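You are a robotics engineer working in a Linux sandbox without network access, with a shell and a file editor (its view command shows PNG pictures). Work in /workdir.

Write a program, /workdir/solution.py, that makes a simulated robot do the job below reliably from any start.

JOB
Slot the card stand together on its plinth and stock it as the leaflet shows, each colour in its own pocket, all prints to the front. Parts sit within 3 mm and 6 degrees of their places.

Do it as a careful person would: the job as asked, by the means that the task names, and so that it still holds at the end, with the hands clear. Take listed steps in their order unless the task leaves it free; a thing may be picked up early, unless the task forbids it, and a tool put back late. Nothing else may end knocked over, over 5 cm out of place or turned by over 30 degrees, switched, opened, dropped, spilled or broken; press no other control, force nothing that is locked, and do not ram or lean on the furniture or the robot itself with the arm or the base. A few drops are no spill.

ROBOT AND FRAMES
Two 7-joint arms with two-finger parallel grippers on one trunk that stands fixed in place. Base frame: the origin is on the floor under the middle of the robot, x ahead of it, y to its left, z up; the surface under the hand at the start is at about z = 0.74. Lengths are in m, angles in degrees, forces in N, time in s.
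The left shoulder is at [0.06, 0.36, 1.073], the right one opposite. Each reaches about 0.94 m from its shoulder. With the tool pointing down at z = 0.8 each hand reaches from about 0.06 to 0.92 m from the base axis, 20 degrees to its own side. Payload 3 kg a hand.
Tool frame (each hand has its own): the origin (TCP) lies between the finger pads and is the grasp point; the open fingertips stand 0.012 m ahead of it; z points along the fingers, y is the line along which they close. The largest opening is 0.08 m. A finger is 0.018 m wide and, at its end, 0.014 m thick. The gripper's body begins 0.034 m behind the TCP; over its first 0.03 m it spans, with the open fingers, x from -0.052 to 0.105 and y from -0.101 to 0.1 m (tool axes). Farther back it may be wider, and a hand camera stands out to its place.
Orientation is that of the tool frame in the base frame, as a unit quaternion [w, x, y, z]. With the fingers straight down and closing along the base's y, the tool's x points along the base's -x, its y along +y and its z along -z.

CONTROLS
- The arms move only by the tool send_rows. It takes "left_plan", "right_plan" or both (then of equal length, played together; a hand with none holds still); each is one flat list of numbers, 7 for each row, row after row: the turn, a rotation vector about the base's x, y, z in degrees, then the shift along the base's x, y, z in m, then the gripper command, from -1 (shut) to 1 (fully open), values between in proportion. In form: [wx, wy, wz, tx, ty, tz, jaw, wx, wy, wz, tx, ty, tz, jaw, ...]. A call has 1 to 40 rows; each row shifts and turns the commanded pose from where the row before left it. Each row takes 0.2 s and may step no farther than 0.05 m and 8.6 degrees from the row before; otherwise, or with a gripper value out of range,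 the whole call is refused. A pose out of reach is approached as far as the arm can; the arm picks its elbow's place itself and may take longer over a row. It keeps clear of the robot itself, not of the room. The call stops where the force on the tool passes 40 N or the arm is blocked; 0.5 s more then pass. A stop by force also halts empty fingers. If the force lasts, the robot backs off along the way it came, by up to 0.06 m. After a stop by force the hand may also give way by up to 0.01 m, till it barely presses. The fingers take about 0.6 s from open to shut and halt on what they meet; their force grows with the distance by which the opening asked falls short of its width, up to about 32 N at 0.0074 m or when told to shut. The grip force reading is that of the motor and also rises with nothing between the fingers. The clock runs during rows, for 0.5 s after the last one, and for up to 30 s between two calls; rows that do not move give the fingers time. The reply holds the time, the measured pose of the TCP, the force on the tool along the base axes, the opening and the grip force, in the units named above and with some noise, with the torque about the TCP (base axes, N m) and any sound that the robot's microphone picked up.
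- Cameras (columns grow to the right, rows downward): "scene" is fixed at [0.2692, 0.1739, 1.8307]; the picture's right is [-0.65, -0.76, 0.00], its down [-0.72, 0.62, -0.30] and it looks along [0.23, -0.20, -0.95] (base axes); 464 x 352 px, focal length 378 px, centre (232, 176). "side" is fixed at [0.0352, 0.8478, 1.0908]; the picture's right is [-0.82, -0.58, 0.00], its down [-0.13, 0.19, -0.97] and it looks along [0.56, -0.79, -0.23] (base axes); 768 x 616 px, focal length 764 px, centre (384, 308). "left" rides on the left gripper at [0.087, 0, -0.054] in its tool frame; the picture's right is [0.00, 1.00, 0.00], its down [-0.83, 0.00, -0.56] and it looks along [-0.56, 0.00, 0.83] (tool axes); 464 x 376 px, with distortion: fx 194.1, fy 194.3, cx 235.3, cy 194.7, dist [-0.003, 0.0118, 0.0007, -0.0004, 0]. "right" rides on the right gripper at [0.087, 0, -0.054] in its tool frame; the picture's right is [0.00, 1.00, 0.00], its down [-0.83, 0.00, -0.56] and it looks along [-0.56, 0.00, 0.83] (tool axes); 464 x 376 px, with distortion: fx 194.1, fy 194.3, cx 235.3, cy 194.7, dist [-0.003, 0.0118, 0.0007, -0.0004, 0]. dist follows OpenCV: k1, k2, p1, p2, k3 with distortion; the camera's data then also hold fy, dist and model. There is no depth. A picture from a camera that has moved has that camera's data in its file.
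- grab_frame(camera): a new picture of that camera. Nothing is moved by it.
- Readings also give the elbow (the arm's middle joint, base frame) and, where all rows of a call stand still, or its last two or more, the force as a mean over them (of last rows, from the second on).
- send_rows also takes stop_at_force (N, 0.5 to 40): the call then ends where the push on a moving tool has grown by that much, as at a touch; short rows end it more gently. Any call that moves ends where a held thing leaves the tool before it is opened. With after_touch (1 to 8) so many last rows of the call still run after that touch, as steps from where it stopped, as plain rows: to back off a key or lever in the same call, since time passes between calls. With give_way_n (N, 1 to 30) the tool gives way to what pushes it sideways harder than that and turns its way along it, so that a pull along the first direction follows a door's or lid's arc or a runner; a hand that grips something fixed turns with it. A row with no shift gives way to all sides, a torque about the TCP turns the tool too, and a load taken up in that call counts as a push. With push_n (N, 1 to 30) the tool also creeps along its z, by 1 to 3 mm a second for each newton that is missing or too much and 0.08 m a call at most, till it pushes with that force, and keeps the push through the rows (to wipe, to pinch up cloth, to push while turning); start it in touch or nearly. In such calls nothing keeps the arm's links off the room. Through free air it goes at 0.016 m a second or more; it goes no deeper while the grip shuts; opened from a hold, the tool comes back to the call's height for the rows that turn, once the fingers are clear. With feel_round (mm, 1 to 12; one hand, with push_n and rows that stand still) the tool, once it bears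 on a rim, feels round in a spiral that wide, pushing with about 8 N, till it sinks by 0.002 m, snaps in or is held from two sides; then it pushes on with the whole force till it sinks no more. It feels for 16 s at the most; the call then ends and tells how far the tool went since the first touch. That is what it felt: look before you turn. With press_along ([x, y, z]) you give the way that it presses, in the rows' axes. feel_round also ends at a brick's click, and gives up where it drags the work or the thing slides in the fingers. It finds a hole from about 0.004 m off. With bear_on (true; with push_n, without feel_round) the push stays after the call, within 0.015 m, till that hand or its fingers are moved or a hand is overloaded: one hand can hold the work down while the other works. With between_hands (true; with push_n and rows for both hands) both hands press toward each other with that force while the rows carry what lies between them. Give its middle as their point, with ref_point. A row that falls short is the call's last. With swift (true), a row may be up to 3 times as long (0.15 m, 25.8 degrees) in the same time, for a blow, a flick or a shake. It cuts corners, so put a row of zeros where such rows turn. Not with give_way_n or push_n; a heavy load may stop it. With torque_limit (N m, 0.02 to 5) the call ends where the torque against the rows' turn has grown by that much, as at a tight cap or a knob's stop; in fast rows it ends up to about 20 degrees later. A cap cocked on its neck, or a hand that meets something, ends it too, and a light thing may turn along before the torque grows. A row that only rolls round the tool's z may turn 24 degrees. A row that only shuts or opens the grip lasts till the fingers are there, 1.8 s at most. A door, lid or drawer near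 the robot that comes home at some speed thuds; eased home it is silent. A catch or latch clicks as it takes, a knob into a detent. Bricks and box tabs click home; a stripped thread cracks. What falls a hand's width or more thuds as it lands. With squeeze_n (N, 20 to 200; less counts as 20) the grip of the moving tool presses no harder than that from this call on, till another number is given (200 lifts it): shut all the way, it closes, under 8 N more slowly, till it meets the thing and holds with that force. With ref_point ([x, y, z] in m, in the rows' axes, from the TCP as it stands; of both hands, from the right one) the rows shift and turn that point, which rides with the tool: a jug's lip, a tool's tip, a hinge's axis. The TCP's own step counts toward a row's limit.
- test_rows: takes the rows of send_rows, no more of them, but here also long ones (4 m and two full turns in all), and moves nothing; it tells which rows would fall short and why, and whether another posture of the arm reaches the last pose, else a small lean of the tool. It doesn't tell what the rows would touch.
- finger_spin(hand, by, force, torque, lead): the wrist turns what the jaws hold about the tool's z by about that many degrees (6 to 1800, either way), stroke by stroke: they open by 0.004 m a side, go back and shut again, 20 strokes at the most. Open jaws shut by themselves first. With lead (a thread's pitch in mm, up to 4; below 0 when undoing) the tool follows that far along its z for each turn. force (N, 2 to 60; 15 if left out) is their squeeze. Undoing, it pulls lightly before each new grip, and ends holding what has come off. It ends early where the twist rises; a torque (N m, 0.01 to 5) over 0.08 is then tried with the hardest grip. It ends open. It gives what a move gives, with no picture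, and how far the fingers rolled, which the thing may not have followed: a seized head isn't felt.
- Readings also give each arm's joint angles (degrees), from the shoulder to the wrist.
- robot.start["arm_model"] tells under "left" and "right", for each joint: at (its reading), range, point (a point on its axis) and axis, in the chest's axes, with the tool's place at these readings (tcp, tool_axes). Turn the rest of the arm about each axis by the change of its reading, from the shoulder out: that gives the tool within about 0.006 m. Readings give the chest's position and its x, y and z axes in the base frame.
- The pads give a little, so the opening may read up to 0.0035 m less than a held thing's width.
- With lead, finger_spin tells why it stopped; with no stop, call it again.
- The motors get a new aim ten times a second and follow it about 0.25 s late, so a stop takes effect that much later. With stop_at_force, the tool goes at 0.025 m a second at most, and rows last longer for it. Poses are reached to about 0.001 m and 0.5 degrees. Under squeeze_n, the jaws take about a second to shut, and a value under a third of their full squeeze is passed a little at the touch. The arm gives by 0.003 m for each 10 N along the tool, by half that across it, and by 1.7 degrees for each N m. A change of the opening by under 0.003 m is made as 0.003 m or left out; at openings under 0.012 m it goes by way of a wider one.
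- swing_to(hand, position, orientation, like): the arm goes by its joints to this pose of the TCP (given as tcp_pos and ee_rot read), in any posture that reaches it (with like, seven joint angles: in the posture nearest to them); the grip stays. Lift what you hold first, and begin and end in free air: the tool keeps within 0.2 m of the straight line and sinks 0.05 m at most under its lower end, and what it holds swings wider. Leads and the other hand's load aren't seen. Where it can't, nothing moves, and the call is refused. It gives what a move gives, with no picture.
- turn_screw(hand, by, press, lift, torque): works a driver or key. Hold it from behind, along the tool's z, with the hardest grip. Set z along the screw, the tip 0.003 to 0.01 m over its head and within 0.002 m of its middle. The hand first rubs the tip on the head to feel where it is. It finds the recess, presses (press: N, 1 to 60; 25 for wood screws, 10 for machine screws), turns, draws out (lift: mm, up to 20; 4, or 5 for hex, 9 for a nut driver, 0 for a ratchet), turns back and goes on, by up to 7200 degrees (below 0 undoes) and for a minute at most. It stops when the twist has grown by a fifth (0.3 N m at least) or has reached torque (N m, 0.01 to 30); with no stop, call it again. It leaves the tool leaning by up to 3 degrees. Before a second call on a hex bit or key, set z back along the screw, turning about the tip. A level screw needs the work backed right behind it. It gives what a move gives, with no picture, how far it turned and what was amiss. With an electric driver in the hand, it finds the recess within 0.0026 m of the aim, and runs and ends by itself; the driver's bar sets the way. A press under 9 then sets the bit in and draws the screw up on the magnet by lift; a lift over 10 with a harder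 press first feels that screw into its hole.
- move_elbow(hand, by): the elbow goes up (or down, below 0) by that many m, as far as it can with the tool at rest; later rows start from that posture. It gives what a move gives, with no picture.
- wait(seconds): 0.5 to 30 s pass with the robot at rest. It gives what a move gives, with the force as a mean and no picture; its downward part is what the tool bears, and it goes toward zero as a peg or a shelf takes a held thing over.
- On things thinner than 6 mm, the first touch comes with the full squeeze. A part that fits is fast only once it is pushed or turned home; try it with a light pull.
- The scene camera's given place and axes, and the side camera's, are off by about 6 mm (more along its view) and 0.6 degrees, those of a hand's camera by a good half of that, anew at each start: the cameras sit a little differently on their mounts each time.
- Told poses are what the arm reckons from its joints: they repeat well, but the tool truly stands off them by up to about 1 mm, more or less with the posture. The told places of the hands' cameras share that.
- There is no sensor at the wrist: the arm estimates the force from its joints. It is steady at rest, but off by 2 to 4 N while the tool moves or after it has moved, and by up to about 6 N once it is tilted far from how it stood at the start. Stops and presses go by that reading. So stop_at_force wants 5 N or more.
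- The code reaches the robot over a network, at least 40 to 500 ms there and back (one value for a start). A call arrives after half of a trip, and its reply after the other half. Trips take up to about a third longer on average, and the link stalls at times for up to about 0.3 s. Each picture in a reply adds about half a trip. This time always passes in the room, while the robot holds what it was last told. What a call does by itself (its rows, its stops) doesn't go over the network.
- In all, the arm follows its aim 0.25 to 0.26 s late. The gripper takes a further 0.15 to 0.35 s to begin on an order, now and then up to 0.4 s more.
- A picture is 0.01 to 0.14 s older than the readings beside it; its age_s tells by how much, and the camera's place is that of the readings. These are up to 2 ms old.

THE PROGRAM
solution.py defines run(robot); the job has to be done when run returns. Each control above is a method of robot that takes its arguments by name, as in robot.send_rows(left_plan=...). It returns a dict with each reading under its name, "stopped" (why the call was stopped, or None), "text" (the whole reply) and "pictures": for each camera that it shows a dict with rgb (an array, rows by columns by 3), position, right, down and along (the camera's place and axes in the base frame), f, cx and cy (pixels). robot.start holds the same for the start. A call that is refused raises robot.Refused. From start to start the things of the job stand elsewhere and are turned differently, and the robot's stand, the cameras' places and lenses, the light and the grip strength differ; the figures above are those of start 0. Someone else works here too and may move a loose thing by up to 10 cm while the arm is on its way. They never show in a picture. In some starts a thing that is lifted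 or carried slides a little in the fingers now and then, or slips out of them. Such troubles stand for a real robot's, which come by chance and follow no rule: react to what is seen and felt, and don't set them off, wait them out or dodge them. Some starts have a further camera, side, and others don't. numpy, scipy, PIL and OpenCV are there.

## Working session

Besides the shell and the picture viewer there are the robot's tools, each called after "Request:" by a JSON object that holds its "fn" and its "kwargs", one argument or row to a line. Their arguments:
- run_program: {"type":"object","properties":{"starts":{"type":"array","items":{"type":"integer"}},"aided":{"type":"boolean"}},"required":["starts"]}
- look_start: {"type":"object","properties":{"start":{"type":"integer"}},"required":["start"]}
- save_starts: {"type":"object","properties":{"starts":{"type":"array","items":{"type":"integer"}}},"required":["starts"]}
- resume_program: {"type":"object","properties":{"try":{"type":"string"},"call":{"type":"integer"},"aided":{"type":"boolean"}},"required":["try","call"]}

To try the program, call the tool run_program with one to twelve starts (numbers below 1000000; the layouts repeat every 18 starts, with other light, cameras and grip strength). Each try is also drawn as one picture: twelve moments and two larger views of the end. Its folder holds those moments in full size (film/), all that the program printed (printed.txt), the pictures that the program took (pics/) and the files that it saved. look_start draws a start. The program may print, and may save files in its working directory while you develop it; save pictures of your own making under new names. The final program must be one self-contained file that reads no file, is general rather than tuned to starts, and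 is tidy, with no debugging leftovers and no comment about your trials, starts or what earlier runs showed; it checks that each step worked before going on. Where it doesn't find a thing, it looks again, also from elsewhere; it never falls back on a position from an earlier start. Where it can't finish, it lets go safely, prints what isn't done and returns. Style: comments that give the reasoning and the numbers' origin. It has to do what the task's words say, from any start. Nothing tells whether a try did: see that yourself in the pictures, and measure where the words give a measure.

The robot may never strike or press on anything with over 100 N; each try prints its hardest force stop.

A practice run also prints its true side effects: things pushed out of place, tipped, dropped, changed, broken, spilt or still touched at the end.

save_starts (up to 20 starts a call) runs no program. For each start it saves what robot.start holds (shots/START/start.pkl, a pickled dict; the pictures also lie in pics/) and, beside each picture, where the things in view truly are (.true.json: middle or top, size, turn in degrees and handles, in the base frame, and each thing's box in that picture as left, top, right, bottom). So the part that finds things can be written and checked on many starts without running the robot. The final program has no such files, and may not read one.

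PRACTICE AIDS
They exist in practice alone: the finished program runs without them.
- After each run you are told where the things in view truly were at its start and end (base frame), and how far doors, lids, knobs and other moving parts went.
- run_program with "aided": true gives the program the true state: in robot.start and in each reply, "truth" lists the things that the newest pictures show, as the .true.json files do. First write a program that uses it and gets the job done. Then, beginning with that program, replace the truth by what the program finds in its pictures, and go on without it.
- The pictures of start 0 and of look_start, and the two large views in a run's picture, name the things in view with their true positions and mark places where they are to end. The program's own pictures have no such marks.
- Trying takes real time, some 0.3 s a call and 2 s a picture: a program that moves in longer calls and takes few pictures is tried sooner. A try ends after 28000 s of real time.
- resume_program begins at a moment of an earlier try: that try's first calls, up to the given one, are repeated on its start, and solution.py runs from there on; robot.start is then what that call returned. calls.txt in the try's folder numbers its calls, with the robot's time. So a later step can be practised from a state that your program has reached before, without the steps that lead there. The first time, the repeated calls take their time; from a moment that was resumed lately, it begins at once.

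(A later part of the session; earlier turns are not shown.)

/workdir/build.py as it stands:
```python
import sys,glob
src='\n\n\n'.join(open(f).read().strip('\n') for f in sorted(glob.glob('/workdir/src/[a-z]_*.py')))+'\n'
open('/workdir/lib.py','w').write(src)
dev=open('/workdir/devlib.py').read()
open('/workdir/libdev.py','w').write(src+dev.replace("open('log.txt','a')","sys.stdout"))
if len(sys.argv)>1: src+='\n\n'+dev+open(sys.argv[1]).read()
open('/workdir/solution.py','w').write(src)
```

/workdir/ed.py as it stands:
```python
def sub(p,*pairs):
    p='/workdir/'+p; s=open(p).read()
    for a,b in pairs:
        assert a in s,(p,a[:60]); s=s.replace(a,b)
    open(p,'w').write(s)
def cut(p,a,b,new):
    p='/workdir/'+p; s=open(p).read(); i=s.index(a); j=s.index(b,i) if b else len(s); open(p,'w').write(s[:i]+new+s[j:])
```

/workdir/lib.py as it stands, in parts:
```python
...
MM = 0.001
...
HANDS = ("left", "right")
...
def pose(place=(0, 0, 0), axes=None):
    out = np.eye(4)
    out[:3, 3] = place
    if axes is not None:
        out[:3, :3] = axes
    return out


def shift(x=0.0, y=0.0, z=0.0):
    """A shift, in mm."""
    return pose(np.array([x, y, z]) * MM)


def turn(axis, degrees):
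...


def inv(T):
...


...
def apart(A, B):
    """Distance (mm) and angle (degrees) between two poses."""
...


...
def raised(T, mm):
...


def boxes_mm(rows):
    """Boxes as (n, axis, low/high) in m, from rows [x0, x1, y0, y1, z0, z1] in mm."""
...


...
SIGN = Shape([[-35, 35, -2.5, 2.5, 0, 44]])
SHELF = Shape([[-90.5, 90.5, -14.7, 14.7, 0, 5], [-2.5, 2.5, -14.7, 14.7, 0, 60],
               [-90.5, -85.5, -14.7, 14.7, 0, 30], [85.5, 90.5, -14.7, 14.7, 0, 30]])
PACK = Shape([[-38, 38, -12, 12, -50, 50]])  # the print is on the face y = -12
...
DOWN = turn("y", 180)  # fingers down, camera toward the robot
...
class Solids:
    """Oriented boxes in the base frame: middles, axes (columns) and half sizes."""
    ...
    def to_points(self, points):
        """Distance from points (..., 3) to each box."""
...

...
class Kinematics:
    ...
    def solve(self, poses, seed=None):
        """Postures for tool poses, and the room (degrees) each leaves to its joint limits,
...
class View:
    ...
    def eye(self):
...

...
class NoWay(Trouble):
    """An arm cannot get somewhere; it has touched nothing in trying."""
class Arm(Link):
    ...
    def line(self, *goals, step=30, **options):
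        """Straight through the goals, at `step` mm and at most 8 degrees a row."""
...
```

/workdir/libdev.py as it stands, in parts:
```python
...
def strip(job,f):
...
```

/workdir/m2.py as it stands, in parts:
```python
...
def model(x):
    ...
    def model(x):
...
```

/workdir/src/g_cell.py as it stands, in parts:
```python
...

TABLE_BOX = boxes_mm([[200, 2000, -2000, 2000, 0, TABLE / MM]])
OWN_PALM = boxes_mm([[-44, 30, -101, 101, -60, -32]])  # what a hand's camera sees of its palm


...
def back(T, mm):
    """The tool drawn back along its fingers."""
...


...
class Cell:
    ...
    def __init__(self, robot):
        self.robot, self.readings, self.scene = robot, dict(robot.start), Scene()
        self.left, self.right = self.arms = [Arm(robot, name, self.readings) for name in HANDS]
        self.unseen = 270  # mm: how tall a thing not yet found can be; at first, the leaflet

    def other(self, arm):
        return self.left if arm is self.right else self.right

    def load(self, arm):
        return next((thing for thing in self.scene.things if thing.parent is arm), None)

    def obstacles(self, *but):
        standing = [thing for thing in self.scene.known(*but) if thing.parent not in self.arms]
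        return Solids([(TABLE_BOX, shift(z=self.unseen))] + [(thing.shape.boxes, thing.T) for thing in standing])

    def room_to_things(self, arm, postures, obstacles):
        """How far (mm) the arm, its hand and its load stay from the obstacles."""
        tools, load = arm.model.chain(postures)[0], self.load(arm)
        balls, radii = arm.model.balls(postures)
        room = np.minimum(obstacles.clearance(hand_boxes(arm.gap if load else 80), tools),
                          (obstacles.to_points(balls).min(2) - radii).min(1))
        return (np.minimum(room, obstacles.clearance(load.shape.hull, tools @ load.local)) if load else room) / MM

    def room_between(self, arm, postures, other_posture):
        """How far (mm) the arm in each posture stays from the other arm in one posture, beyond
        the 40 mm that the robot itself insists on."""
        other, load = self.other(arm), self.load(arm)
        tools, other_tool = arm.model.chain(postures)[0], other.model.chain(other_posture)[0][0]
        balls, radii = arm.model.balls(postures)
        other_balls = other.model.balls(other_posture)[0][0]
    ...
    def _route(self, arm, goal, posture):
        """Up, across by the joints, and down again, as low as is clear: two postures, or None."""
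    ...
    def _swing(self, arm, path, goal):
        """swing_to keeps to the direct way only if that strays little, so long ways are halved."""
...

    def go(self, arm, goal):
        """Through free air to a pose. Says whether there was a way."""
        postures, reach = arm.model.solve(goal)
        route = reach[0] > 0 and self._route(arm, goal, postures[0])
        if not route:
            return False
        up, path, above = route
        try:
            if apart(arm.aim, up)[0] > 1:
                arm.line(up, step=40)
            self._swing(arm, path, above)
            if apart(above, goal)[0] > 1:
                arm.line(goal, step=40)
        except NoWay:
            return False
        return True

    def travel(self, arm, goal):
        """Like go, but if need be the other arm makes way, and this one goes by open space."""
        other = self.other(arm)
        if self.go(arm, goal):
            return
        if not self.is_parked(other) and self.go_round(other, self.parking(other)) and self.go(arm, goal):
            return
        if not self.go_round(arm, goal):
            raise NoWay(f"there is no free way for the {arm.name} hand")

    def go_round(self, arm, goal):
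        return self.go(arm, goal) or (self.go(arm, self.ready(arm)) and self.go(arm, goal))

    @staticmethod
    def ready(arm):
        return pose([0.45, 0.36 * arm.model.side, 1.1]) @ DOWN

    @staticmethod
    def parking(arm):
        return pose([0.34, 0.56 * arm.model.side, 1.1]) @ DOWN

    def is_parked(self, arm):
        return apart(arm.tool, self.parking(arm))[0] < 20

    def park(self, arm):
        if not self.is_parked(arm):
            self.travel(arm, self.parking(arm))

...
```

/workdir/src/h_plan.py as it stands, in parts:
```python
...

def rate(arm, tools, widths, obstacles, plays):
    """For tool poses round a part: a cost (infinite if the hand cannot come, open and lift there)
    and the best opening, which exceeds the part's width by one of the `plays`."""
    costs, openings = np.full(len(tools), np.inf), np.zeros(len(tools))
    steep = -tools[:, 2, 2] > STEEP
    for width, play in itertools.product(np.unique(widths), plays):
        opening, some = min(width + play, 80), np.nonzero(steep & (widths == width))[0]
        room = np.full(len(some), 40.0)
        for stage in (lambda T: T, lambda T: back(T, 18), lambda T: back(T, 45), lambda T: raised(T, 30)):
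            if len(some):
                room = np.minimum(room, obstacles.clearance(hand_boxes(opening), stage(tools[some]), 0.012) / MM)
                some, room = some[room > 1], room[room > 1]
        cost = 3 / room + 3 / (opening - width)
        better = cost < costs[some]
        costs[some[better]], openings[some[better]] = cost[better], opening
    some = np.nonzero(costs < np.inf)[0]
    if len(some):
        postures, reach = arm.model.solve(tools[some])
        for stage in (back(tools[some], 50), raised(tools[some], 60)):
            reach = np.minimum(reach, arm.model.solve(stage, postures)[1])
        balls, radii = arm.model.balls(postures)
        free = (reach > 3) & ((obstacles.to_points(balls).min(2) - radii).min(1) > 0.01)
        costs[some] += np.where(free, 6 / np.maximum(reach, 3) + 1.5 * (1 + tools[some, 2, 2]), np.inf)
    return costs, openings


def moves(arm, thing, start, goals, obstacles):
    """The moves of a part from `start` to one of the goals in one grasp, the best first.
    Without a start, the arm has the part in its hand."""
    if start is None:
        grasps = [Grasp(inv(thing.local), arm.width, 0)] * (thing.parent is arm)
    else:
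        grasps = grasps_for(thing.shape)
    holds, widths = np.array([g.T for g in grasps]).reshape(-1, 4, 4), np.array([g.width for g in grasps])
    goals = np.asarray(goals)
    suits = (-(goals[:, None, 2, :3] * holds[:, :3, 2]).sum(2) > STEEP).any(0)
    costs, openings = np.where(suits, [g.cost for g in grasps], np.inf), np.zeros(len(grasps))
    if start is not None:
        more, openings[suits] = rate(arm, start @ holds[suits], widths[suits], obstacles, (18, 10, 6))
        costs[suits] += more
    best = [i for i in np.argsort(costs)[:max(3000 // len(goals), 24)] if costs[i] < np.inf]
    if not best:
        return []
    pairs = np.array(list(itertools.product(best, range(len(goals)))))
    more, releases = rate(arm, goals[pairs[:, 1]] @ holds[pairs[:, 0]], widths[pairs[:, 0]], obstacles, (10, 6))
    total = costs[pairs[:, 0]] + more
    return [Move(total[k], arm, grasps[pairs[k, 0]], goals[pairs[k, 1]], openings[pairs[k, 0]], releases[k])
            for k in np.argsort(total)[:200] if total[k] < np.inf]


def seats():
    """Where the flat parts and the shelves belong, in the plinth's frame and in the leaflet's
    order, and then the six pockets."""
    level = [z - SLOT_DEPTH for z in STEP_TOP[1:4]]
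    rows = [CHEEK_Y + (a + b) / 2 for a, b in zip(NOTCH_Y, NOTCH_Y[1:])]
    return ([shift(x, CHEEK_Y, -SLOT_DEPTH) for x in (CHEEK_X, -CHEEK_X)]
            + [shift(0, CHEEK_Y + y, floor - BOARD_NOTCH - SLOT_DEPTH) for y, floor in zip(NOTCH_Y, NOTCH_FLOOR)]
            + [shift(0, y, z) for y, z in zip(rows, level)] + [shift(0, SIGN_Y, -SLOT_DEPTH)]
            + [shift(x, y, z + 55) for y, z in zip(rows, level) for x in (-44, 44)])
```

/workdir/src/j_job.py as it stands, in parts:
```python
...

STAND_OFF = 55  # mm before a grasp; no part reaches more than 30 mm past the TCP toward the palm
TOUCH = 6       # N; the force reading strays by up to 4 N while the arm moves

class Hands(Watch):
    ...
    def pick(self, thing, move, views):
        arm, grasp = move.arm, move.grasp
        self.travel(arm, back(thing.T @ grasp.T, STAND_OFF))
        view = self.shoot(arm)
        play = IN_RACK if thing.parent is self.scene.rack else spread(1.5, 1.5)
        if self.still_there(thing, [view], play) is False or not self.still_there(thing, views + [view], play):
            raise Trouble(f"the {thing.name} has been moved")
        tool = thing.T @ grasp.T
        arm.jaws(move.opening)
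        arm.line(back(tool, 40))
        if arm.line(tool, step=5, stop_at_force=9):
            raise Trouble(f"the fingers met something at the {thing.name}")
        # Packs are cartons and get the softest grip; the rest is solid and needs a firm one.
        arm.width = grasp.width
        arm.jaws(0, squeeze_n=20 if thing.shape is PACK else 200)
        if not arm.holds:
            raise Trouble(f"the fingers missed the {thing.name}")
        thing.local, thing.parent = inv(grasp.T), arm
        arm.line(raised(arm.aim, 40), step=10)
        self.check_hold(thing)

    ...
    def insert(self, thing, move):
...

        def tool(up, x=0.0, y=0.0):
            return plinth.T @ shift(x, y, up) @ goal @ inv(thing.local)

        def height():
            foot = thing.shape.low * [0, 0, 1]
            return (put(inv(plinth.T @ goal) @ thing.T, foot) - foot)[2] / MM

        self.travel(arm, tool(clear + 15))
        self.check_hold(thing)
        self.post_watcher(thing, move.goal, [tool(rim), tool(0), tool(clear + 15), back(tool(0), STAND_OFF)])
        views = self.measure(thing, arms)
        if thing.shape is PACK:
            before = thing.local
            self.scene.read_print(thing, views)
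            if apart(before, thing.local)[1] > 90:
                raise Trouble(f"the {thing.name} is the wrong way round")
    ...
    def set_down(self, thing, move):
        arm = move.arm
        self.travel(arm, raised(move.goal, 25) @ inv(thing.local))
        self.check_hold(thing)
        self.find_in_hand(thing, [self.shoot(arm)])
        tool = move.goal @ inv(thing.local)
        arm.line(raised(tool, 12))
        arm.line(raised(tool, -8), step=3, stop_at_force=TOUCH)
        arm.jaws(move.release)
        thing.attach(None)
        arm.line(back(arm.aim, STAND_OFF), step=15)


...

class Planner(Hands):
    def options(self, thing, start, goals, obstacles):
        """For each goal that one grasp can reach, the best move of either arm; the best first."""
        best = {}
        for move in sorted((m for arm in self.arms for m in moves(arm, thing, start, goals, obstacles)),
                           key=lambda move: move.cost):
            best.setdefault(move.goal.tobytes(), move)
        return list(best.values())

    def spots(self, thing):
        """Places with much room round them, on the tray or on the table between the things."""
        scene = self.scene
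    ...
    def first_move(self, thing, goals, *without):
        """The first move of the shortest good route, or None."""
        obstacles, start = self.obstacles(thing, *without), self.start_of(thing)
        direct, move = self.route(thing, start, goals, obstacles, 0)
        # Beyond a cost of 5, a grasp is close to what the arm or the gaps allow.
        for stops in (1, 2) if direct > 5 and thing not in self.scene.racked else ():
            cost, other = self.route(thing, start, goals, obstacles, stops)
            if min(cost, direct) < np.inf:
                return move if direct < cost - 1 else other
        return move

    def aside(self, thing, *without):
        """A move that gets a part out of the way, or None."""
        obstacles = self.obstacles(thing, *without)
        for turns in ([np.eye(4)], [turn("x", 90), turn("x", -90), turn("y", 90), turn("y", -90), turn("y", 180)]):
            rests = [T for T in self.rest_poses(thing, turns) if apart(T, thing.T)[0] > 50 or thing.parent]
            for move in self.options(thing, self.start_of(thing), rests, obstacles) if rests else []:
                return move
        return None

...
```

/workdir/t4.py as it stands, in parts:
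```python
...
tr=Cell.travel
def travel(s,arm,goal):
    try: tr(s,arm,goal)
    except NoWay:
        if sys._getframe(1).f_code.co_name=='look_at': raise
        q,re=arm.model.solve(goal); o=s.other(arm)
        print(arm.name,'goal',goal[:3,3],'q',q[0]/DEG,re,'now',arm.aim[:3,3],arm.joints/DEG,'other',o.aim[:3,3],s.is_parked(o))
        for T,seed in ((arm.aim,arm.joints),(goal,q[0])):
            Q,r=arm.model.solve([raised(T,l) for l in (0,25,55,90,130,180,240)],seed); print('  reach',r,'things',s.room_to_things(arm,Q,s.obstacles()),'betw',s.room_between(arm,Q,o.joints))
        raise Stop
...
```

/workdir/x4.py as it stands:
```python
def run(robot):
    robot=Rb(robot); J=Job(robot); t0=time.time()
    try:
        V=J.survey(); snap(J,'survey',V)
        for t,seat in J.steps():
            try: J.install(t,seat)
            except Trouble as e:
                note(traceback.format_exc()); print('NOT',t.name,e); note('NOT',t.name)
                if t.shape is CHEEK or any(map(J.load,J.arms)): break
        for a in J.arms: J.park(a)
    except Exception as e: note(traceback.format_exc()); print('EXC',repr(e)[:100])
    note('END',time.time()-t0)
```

View /workdir/v/a.png

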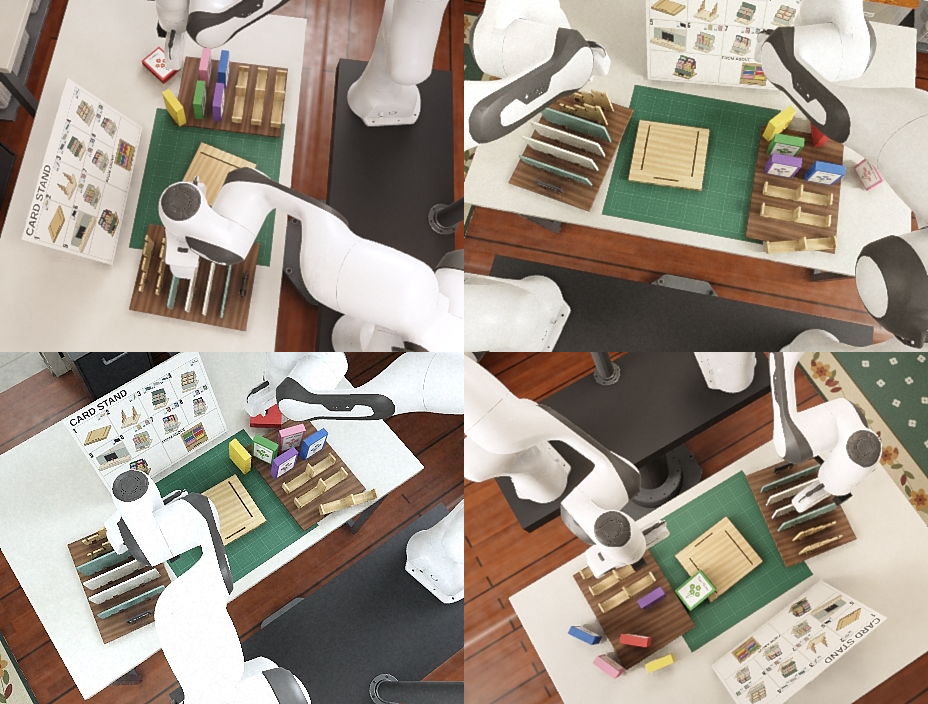

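```bash
cd /workdir && python - <<'E'
from ed import *
sub('src/g_cell.py',
("""        self.unseen = 270  # mm: how tall a thing not yet found can be; at first, the leaflet
""","""        self.unseen = 270  # mm: how tall a thing not yet found can be; at first, the leaflet
        self.fixtures = [(CAMERA_BOX, pose(picture["position"]))
                         for name, picture in robot.start["pictures"].items() if name not in HANDS]
        self.parking = {arm: self._parking(arm) for arm in self.arms}
        self.parked = {arm: arm.model.solve(self.parking[arm])[0][0] for arm in self.arms}

    def _parking(self, arm):
        \"\"\"Swung out to its own side, as far as the fixed cameras leave room.\"\"\"
        for swing in (65, 55, 45, 35):
            tool = pose([*arm.model.points[0, :2], 1.1]) @ turn("z", swing * arm.model.side) @ shift(400) @ DOWN
            if self.room_to_things(arm, arm.model.solve(tool)[0], Solids(self.fixtures))[0] > 30:
                break
        return tool
"""),
("""TABLE / MM]])
""","""TABLE / MM]])
CAMERA_BOX = boxes_mm([[-30, 30] * 3])
"""),
("""        return Solids([(TABLE_BOX, shift(z=self.unseen))] + [(thing.shape.boxes, thing.T) for thing in standing])""",
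"""        return Solids([(TABLE_BOX, shift(z=self.unseen)), *self.fixtures]
                      + [(thing.shape.boxes, thing.T) for thing in standing])"""),
("""        other = self.other(arm)
        if self.go(arm, goal):
            return
        if not self.is_parked(other) and self.go_round(other, self.parking(other)) and self.go(arm, goal):
            return
        if not self.go_round(arm, goal):""","""        other = self.other(arm)
        ahead = arm.model.solve([goal, raised(goal, 100), back(goal, -STAND_OFF)])[0]
        if self.room_between(arm, ahead, other.joints).min() > 15 and self.go(arm, goal):
            return
        if not self.is_parked(other):
            self.go_round(other, self.parking[other])
        if not self.go_round(arm, goal):"""),
("""    @staticmethod
    def parking(arm):
        return pose([0.34, 0.56 * arm.model.side, 1.1]) @ DOWN

""",""),
("self.parking(arm))[0] < 20","self.parking[arm])[0] < 20"),
("self.travel(arm, self.parking(arm))","self.travel(arm, self.parking[arm])"),
("OWN_PALM = ","STAND_OFF = 55  # mm before a grasp; no part reaches more than 30 mm past the TCP toward the palm\nOWN_PALM = "),
)
sub('src/j_job.py',("STAND_OFF = 55  # mm before a grasp; no part reaches more than 30 mm past the TCP toward the palm\nTOUCH = 6       #","TOUCH = 6  #"),
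("moves(arm, thing, start, goals, obstacles)),","self.moves(arm, thing, start, goals, obstacles)),"))
s=open('src/h_plan.py').read()
i=s.index('def rate('); j=s.index('def seats()')
body=s[i:j]; open('src/h_plan.py','w').write(s[:i]+s[j:])
body=body.replace('def rate(arm','def rate(self, arm').replace('def moves(arm','def moves(self, arm').replace('= rate(','= self.rate(').replace('\n\n\ndef','\n\ndef')
body=body.replace("""        for stage in (back(tools[some], 50), raised(tools[some], 60)):
            reach = np.minimum(reach, arm.model.solve(stage, postures)[1])
        balls, radii = arm.model.balls(postures)
        free = (reach > 3) & ((obstacles.to_points(balls).min(2) - radii).min(1) > 0.01)
        costs[some] += np.where(free, 6 / np.maximum(reach, 3) + 1.5 * (1 + tools[some, 2, 2]), np.inf)
""","""        balls, radii = arm.model.balls(postures)
        free = (obstacles.to_points(balls).min(2) - radii).min(1) > 0.01
        across = -arm.model.side * tools[some, 1, 3]
        for stage in (back(tools[some], 50), raised(tools[some], 100)):
            postures, there = arm.model.solve(stage, postures)
            reach = np.minimum(reach, there)
            if (across > 0.1).any():
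                free &= self.room_between(arm, postures, self.parked[self.other(arm)]) > 10
        effort = 6 / np.maximum(reach, 3) + 1.5 * (1 + tools[some, 2, 2]) + 8 * np.maximum(across - 0.15, 0)
        costs[some] += np.where(free & (reach > 3), effort, np.inf)
""")
body=''.join('    '+l if l.strip() else l for l in body.rstrip('\n').splitlines(True))+'\n\n'
sub('src/j_job.py',("class Planner(Hands):\n","class Planner(Hands):\n    \"\"\"Works out which arm is to move which part, by which grasp, and where to.\"\"\"\n\n"+body))
E
python build.py x4.py; (time bash par.sh smoke.py) 2>&1 | cut -c1-250
```

```text
0 ok 382 calls [] [] 56
1 ok 405 calls ['pink', 'pink'] [] 84
2 FAIL there is no free way for the left hand 222 calls [] ['in pick : there is no free way for the left hand', 'in pick : there is no free way for the left hand', 'in pick : there is no free way for the left hand', 'in pick : there is no free way fo
3 ok 452 calls ['yellow', 'yellow', 'yellow', 'yellow'] [] 91
4 FAIL the right camera cannot get a view 138 calls [] ['EACH', 'in insert : the right camera cannot get a view', 'in insert : the right camera cannot get a view', 'in insert : the right camera cannot get a view'] 27
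5 FAIL there is no way to grasp the price sign 214 calls [] ['in next_move : there is no way to grasp the price si', 'in next_move : there is no way to grasp the price si', 'in next_move : there is no way to grasp the price si', 'in next_move : there
6 ok 379 calls [] [] 56
7 FAIL there is no way to grasp the price sign 223 calls [] ['in next_move : there is no way to grasp the price si', 'in next_move : there is no way to grasp the price si', 'in next_move : there is no way to grasp the price si', 'in next_move : there
8 FAIL there is no way to grasp the price sign 217 calls [] ['in next_move : there is no way to grasp the price si', 'in next_move : there is no way to grasp the price si', 'in next_move : there is no way to grasp the price si', 'in next_move : there
9 FAIL there is no way to grasp the price sign 208 calls [] ['in next_move : there is no way to grasp the price si', 'in next_move : there is no way to grasp the price si', 'in next_move : there is no way to grasp the price si', 'in next_move : there
10 ok 393 calls ['red'] [] 68
11 FAIL there is no free way for the right hand 356 calls ['pink', 'blue'] ['in pick : there is no free way for the right hand', 'in pick : there is no free way for the right hand', 'in pick : there is no free way for the right hand', 'in pick : ther
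12 ok 370 calls ['green'] [] 61
13 ok 429 calls ['pink', 'yellow', 'yellow'] [] 96
14 ok 357 calls [] [] 55
15 ok 394 calls ['red'] [] 66
16 ok 384 calls [] [] 60
17 FAIL there is no way to grasp the price sign 217 calls [] ['in next_move : there is no way to grasp the price si', 'in next_move : there is no way to grasp the price si', 'in next_move : there is no way to grasp the price si', 'in next_move : ther

real	9m28.595s
user	16m40.134s
sys	0m6.068s
```

```bash
cd /workdir && python - <<'E'
from ed import *
sub('src/j_job.py',("if direct > 5 and thing not in self.scene.racked else ():","if direct > 5 and thing.shape in (PACK, SHELF, SIGN) else ():"))
E
python build.py x4.py; export OMP_NUM_THREADS=1 OPENBLAS_NUM_THREADS=1; (python t4.py "[2,11]" > v/o1.txt 2>&1 &  python smoke.py "[5,9]" > v/o2.txt 2>&1; wait); cut -c1-220 v/o1.txt v/o2.txt; for n in 2 11 4; do echo == $n; grep -B3 -m1 -E "TROUBLE|OUT OF" v/smoke$n.txt | cut -c1-200; done; for n in 3 1 13 5 9; do echo == $n; grep -B1 -A3 SETDOWN v/smoke$n.txt | grep -E "pick|SETD"| cut -c1-200; done
```

```text
left goal [0.46 0.28 0.83] q [  -0.24    8.34    5.49  151.41 -103.58   11.24  119.  ] [-1.] now [0.45 0.36 1.1 ] [ -0.01 -29.21  -0.   143.42   0.    65.8   -0.01] other [ 0.34 -0.64  1.1 ] True
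  reach [30.58 33.62 37.57 42.59 48.86 57.58 69.57] things [40. 40. 40. 40. 40. 40. 40.] betw [40. 40. 40. 40. 40. 40. 40.]
  reach [-1.    3.68 15.57 11.71 10.2  11.71 16.09] things [32.98 40.   40.   40.   40.   40.   40.  ] betw [40. 40. 40. 40. 40. 40. 40.]
right goal [ 0.47 -0.31  0.9 ] q [  49.02   -7.09  -43.07  161.71    7.66    9.88 -209.  ] [-1.] now [ 0.45 -0.36  1.1 ] [  0.   -29.16   0.   143.37  -0.    65.79   0.  ] other [0.23 0.72 1.1 ] True
  reach [30.63 33.67 37.62 42.64 48.91 57.63 69.62] things [40. 40. 40. 40. 40. 40. 40.] betw [40. 40. 40. 40. 40. 40. 40.]
  reach [-1.    5.7  10.36 12.9  14.64 15.61 16.14] things [40. 40. 40. 40. 40. 40. 40.] betw [40. 40. 40. 40. 40. 40. 40.]
5 ok 406 calls ['price', 'pink'] [] 75
9 ok 376 calls ['price'] [] 67
== 2
ADVANCE price sign
  inspect price sign left
  pick price sign left cost 2.4 w 70 open 80 at [ 0.  0. 34.] dir [ 0.    0.42 -0.91] lean [ 0.4   0.14 -0.91]
TROUBLE in pick : there is no free way for the left hand
== 11
ADVANCE blue pack
  inspect blue pack right
  pick blue pack right cost 2.0 w 24 open 42 at [ 0.  0. 44.] dir [ 0.26  0.   -0.97] lean [ 0.22  0.13 -0.97]
TROUBLE in pick : there is no free way for the right hand
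== 4
  inspect board 4 left
  pick board 4 left cost 0.8 w 5 open 23 at [ 0.   0.  88.1] dir [ 0.  0. -1.] lean [-0.  0. -1.]
  heights (np.int64(43), np.int64(24))
OUT OF REACH
== 3
  pick yellow pack right cost 5.2 w 76 open 80 at [  0.  -5. -25.] dir [-0.    0.71  0.71] lean [ 0.55 -0.37 -0.75]
  SETDOWN yellow pack [0.32 0.06 0.79] [-0.  0. -1.]
  pick yellow pack right cost 1.5 w 24 open 42 at [  0.   0. -37.] dir [0.26 0.   0.97] lean [ 0.   -0.26 -0.97]
  SETDOWN yellow pack [ 0.38 -0.22  0.8 ] [-0.  0. -1.]
  pick yellow pack left cost 8.0 w 76 open 80 at [  0.   9. -40.] dir [ 0.   -0.71  0.71] lean [ 0.   -0.71 -0.71]
  SETDOWN yellow pack [ 0.32 -0.3   0.76] [0. 1. 0.]
  pick yellow pack right cost 7.5 w 76 open 80 at [ 0.  9. 40.] dir [-0.   -0.71 -0.71] lean [-0.    0.71 -0.71]
  SETDOWN yellow pack [ 0.32 -0.3   0.8 ] [0. 0. 1.]
== 1
  pick pink pack right cost 5.3 w 76 open 80 at [0. 9. 0.] dir [ 0.   -0.97  0.26] lean [ 0.01  0.27 -0.96]
  SETDOWN pink pack [ 0.38 -0.3   0.76] [0. 1. 0.]
  pick pink pack right cost 5.8 w 76 open 80 at [ 0.  9. 25.] dir [-0.   -0.71 -0.71] lean [-0.    0.71 -0.71]
  SETDOWN pink pack [ 0.62 -0.42  0.8 ] [0. 0. 1.]
== 13
  pick pink pack right cost 6.0 w 76 open 80 at [ 0. -9. 25.] dir [ 0.    0.71 -0.71] lean [-0.51  0.5  -0.7 ]
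  SETDOWN pink pack [ 0.43 -0.13  0.8 ] [0. 0. 1.]
  pick yellow pack right cost 6.1 w 76 open 80 at [ 0. -9. 25.] dir [ 0.  1. -0.] lean [ 0.31  0.03 -0.95]
  SETDOWN yellow pack [ 0.43 -0.13  0.76] [ 0. -1.  0.]
  pick yellow pack left cost 5.4 w 76 open 80 at [ 0. -9.  0.] dir [-0.    0.87 -0.5 ] lean [ 0.5   0.   -0.87]
  SETDOWN yellow pack [ 0.43 -0.13  0.8 ] [0. 0. 1.]
== 5
  pick price sign left cost 2.4 w 70 open 80 at [ 0.  0. 34.] dir [ 0.   -0.42 -0.91] lean [-0.42  0.07 -0.91]
  SETDOWN price sign [0.37 0.17 0.74] [0. 0. 1.]
  pick pink pack right cost 6.2 w 76 open 80 at [ 0. -9. 25.] dir [ 0.    0.71 -0.71] lean [-0.36  0.64 -0.68]
  SETDOWN pink pack [ 0.53 -0.34  0.8 ] [0. 0. 1.]
== 9
  pick price sign left cost 1.7 w 70 open 80 at [ 0.  0. 34.] dir [ 0.   -0.26 -0.97] lean [-0.26  0.04 -0.97]
  SETDOWN price sign [ 0.43 -0.1   0.74] [0. 0. 1.]
```

```bash
cd /workdir && python - <<'E'
from ed import *
cut('src/g_cell.py','    def go(self, arm, goal):','    @staticmethod\n    def ready','''    def go(self, arm, goal, posture=None):
        """Through free air to a pose, in a posture near the given one. Says whether there was a way."""
        postures, reach = arm.model.solve(goal, posture)
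        route = reach[0] > 0 and self._route(arm, goal, postures[0])
        if not route:
            return False
        up, path, above = route
        try:
            if apart(arm.aim, up)[0] > 1:
                arm.line(up, step=40)
            self._swing(arm, path, above)
            if apart(above, goal)[0] > 1:
                arm.line(goal, step=40)
        except NoWay:
            return False
        return True

    def go_round(self, arm, goal, posture=None):
        return self.go(arm, goal, posture) or (self.go(arm, self.ready(arm)) and self.go(arm, goal, posture))

    def travel(self, arm, goal, onward=None):
        """Like go, but if need be the other arm makes way, and this one goes by open space.
        The posture is one from which the arm can go straight on to `onward`, and up again."""
        other, onward = self.other(arm), goal if onward is None else onward
        posture = arm.model.solve(onward)[0][0]
        ahead = arm.model.solve([goal, onward, raised(onward, 130)], posture)[0]
        if self.room_between(arm, ahead, other.joints).min() > 15 and self.go(arm, goal, posture):
            return
        if not self.is_parked(other):
            self.go_round(other, self.parking[other])
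        if not self.go_round(arm, goal, posture):
            raise NoWay(f"there is no free way for the {arm.name} hand")

''')
sub('src/g_cell.py',("STAND_OFF = 55  # mm before a grasp; no part reaches more than 30 mm past the TCP toward the palm\n",""))
sub('src/j_job.py',("TOUCH = 6  #","STAND_OFF = 55  # mm before a grasp; no part reaches more than 30 mm past the TCP toward the palm\nTOUCH = 6       #"),
("self.travel(arm, back(thing.T @ grasp.T, STAND_OFF))","self.travel(arm, back(thing.T @ grasp.T, STAND_OFF), thing.T @ grasp.T)"),
("self.travel(arm, tool(clear + 15))","self.travel(arm, tool(clear + 15), tool(0))"),
("self.travel(arm, raised(move.goal, 25) @ inv(thing.local))","self.travel(arm, raised(move.goal, 25) @ inv(thing.local), move.goal @ inv(thing.local))"),
("""for turns in ([np.eye(4)], [turn("x", 90), turn("x", -90), turn("y", 90), turn("y", -90), turn("y", 180)]):""",
"""for axis, angles in (("x", [0]), ("x", [90, -90]), ("y", [90, -90]), ("y", [180])):
            turns = [turn(axis, angle) for angle in angles]"""),
("back(tools[some], 50)","back(tools[some], STAND_OFF)"),
)
sub('t4.py',("def travel(s,arm,goal):\n    try: tr(s,arm,goal)","def travel(s,arm,goal,*a):\n    try: tr(s,arm,goal,*a)"))
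E
python build.py x4.py; (time bash par.sh smoke.py) 2>&1 | cut -c1-200
```

```text
Still running in the background as job /tmp/bash_jobs.1000/f3fce2eef24b (pid 4588).
```

```bash
cat /tmp/bash_jobs.1000/f3fce2eef24b/stdout
```

```text
0 ok 378 calls [] [] 60
1 ok 407 calls ['pink', 'pink'] [] 88
2 FAIL there is no way to grasp the red pack 300 calls [] ['in next_move : there is no way to grasp the red pack', 'in next_move : there is no way to grasp the red pack', 'in next_move : there is no w
3 ok 409 calls ['yellow', 'yellow'] ['in pick : there is no free way for the right hand'] 85
4 FAIL the right camera cannot get a view 138 calls [] ['EACH', 'in insert : the right camera cannot get a view', 'in insert : the right camera cannot get a view', 'in insert : the right camera cannot
5 ok 406 calls ['price', 'pink'] [] 75
6 ok 378 calls [] [] 59
7 ok 411 calls ['price'] [] 68
8 ok 427 calls ['price', 'yellow', 'yellow'] [] 93
9 ok 378 calls ['price'] [] 70
10 ok 396 calls ['red'] [] 73
11 FAIL there is no free way for the right hand 348 calls ['pink', 'blue'] ['in insert : there is no free way for the right hand', 'in insert : there is no free way for the right hand', 'in insert : t
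12 ok 370 calls ['green'] [] 62
13 ok 430 calls ['pink', 'yellow', 'yellow'] [] 101
14 ok 360 calls [] [] 56
15 ok 393 calls ['red'] [] 67
16 ok 387 calls [] [] 62
17 ok 413 calls ['price', 'pink'] [] 78

real	10m38.099s
user	20m20.525s
sys	0m8.521s
```

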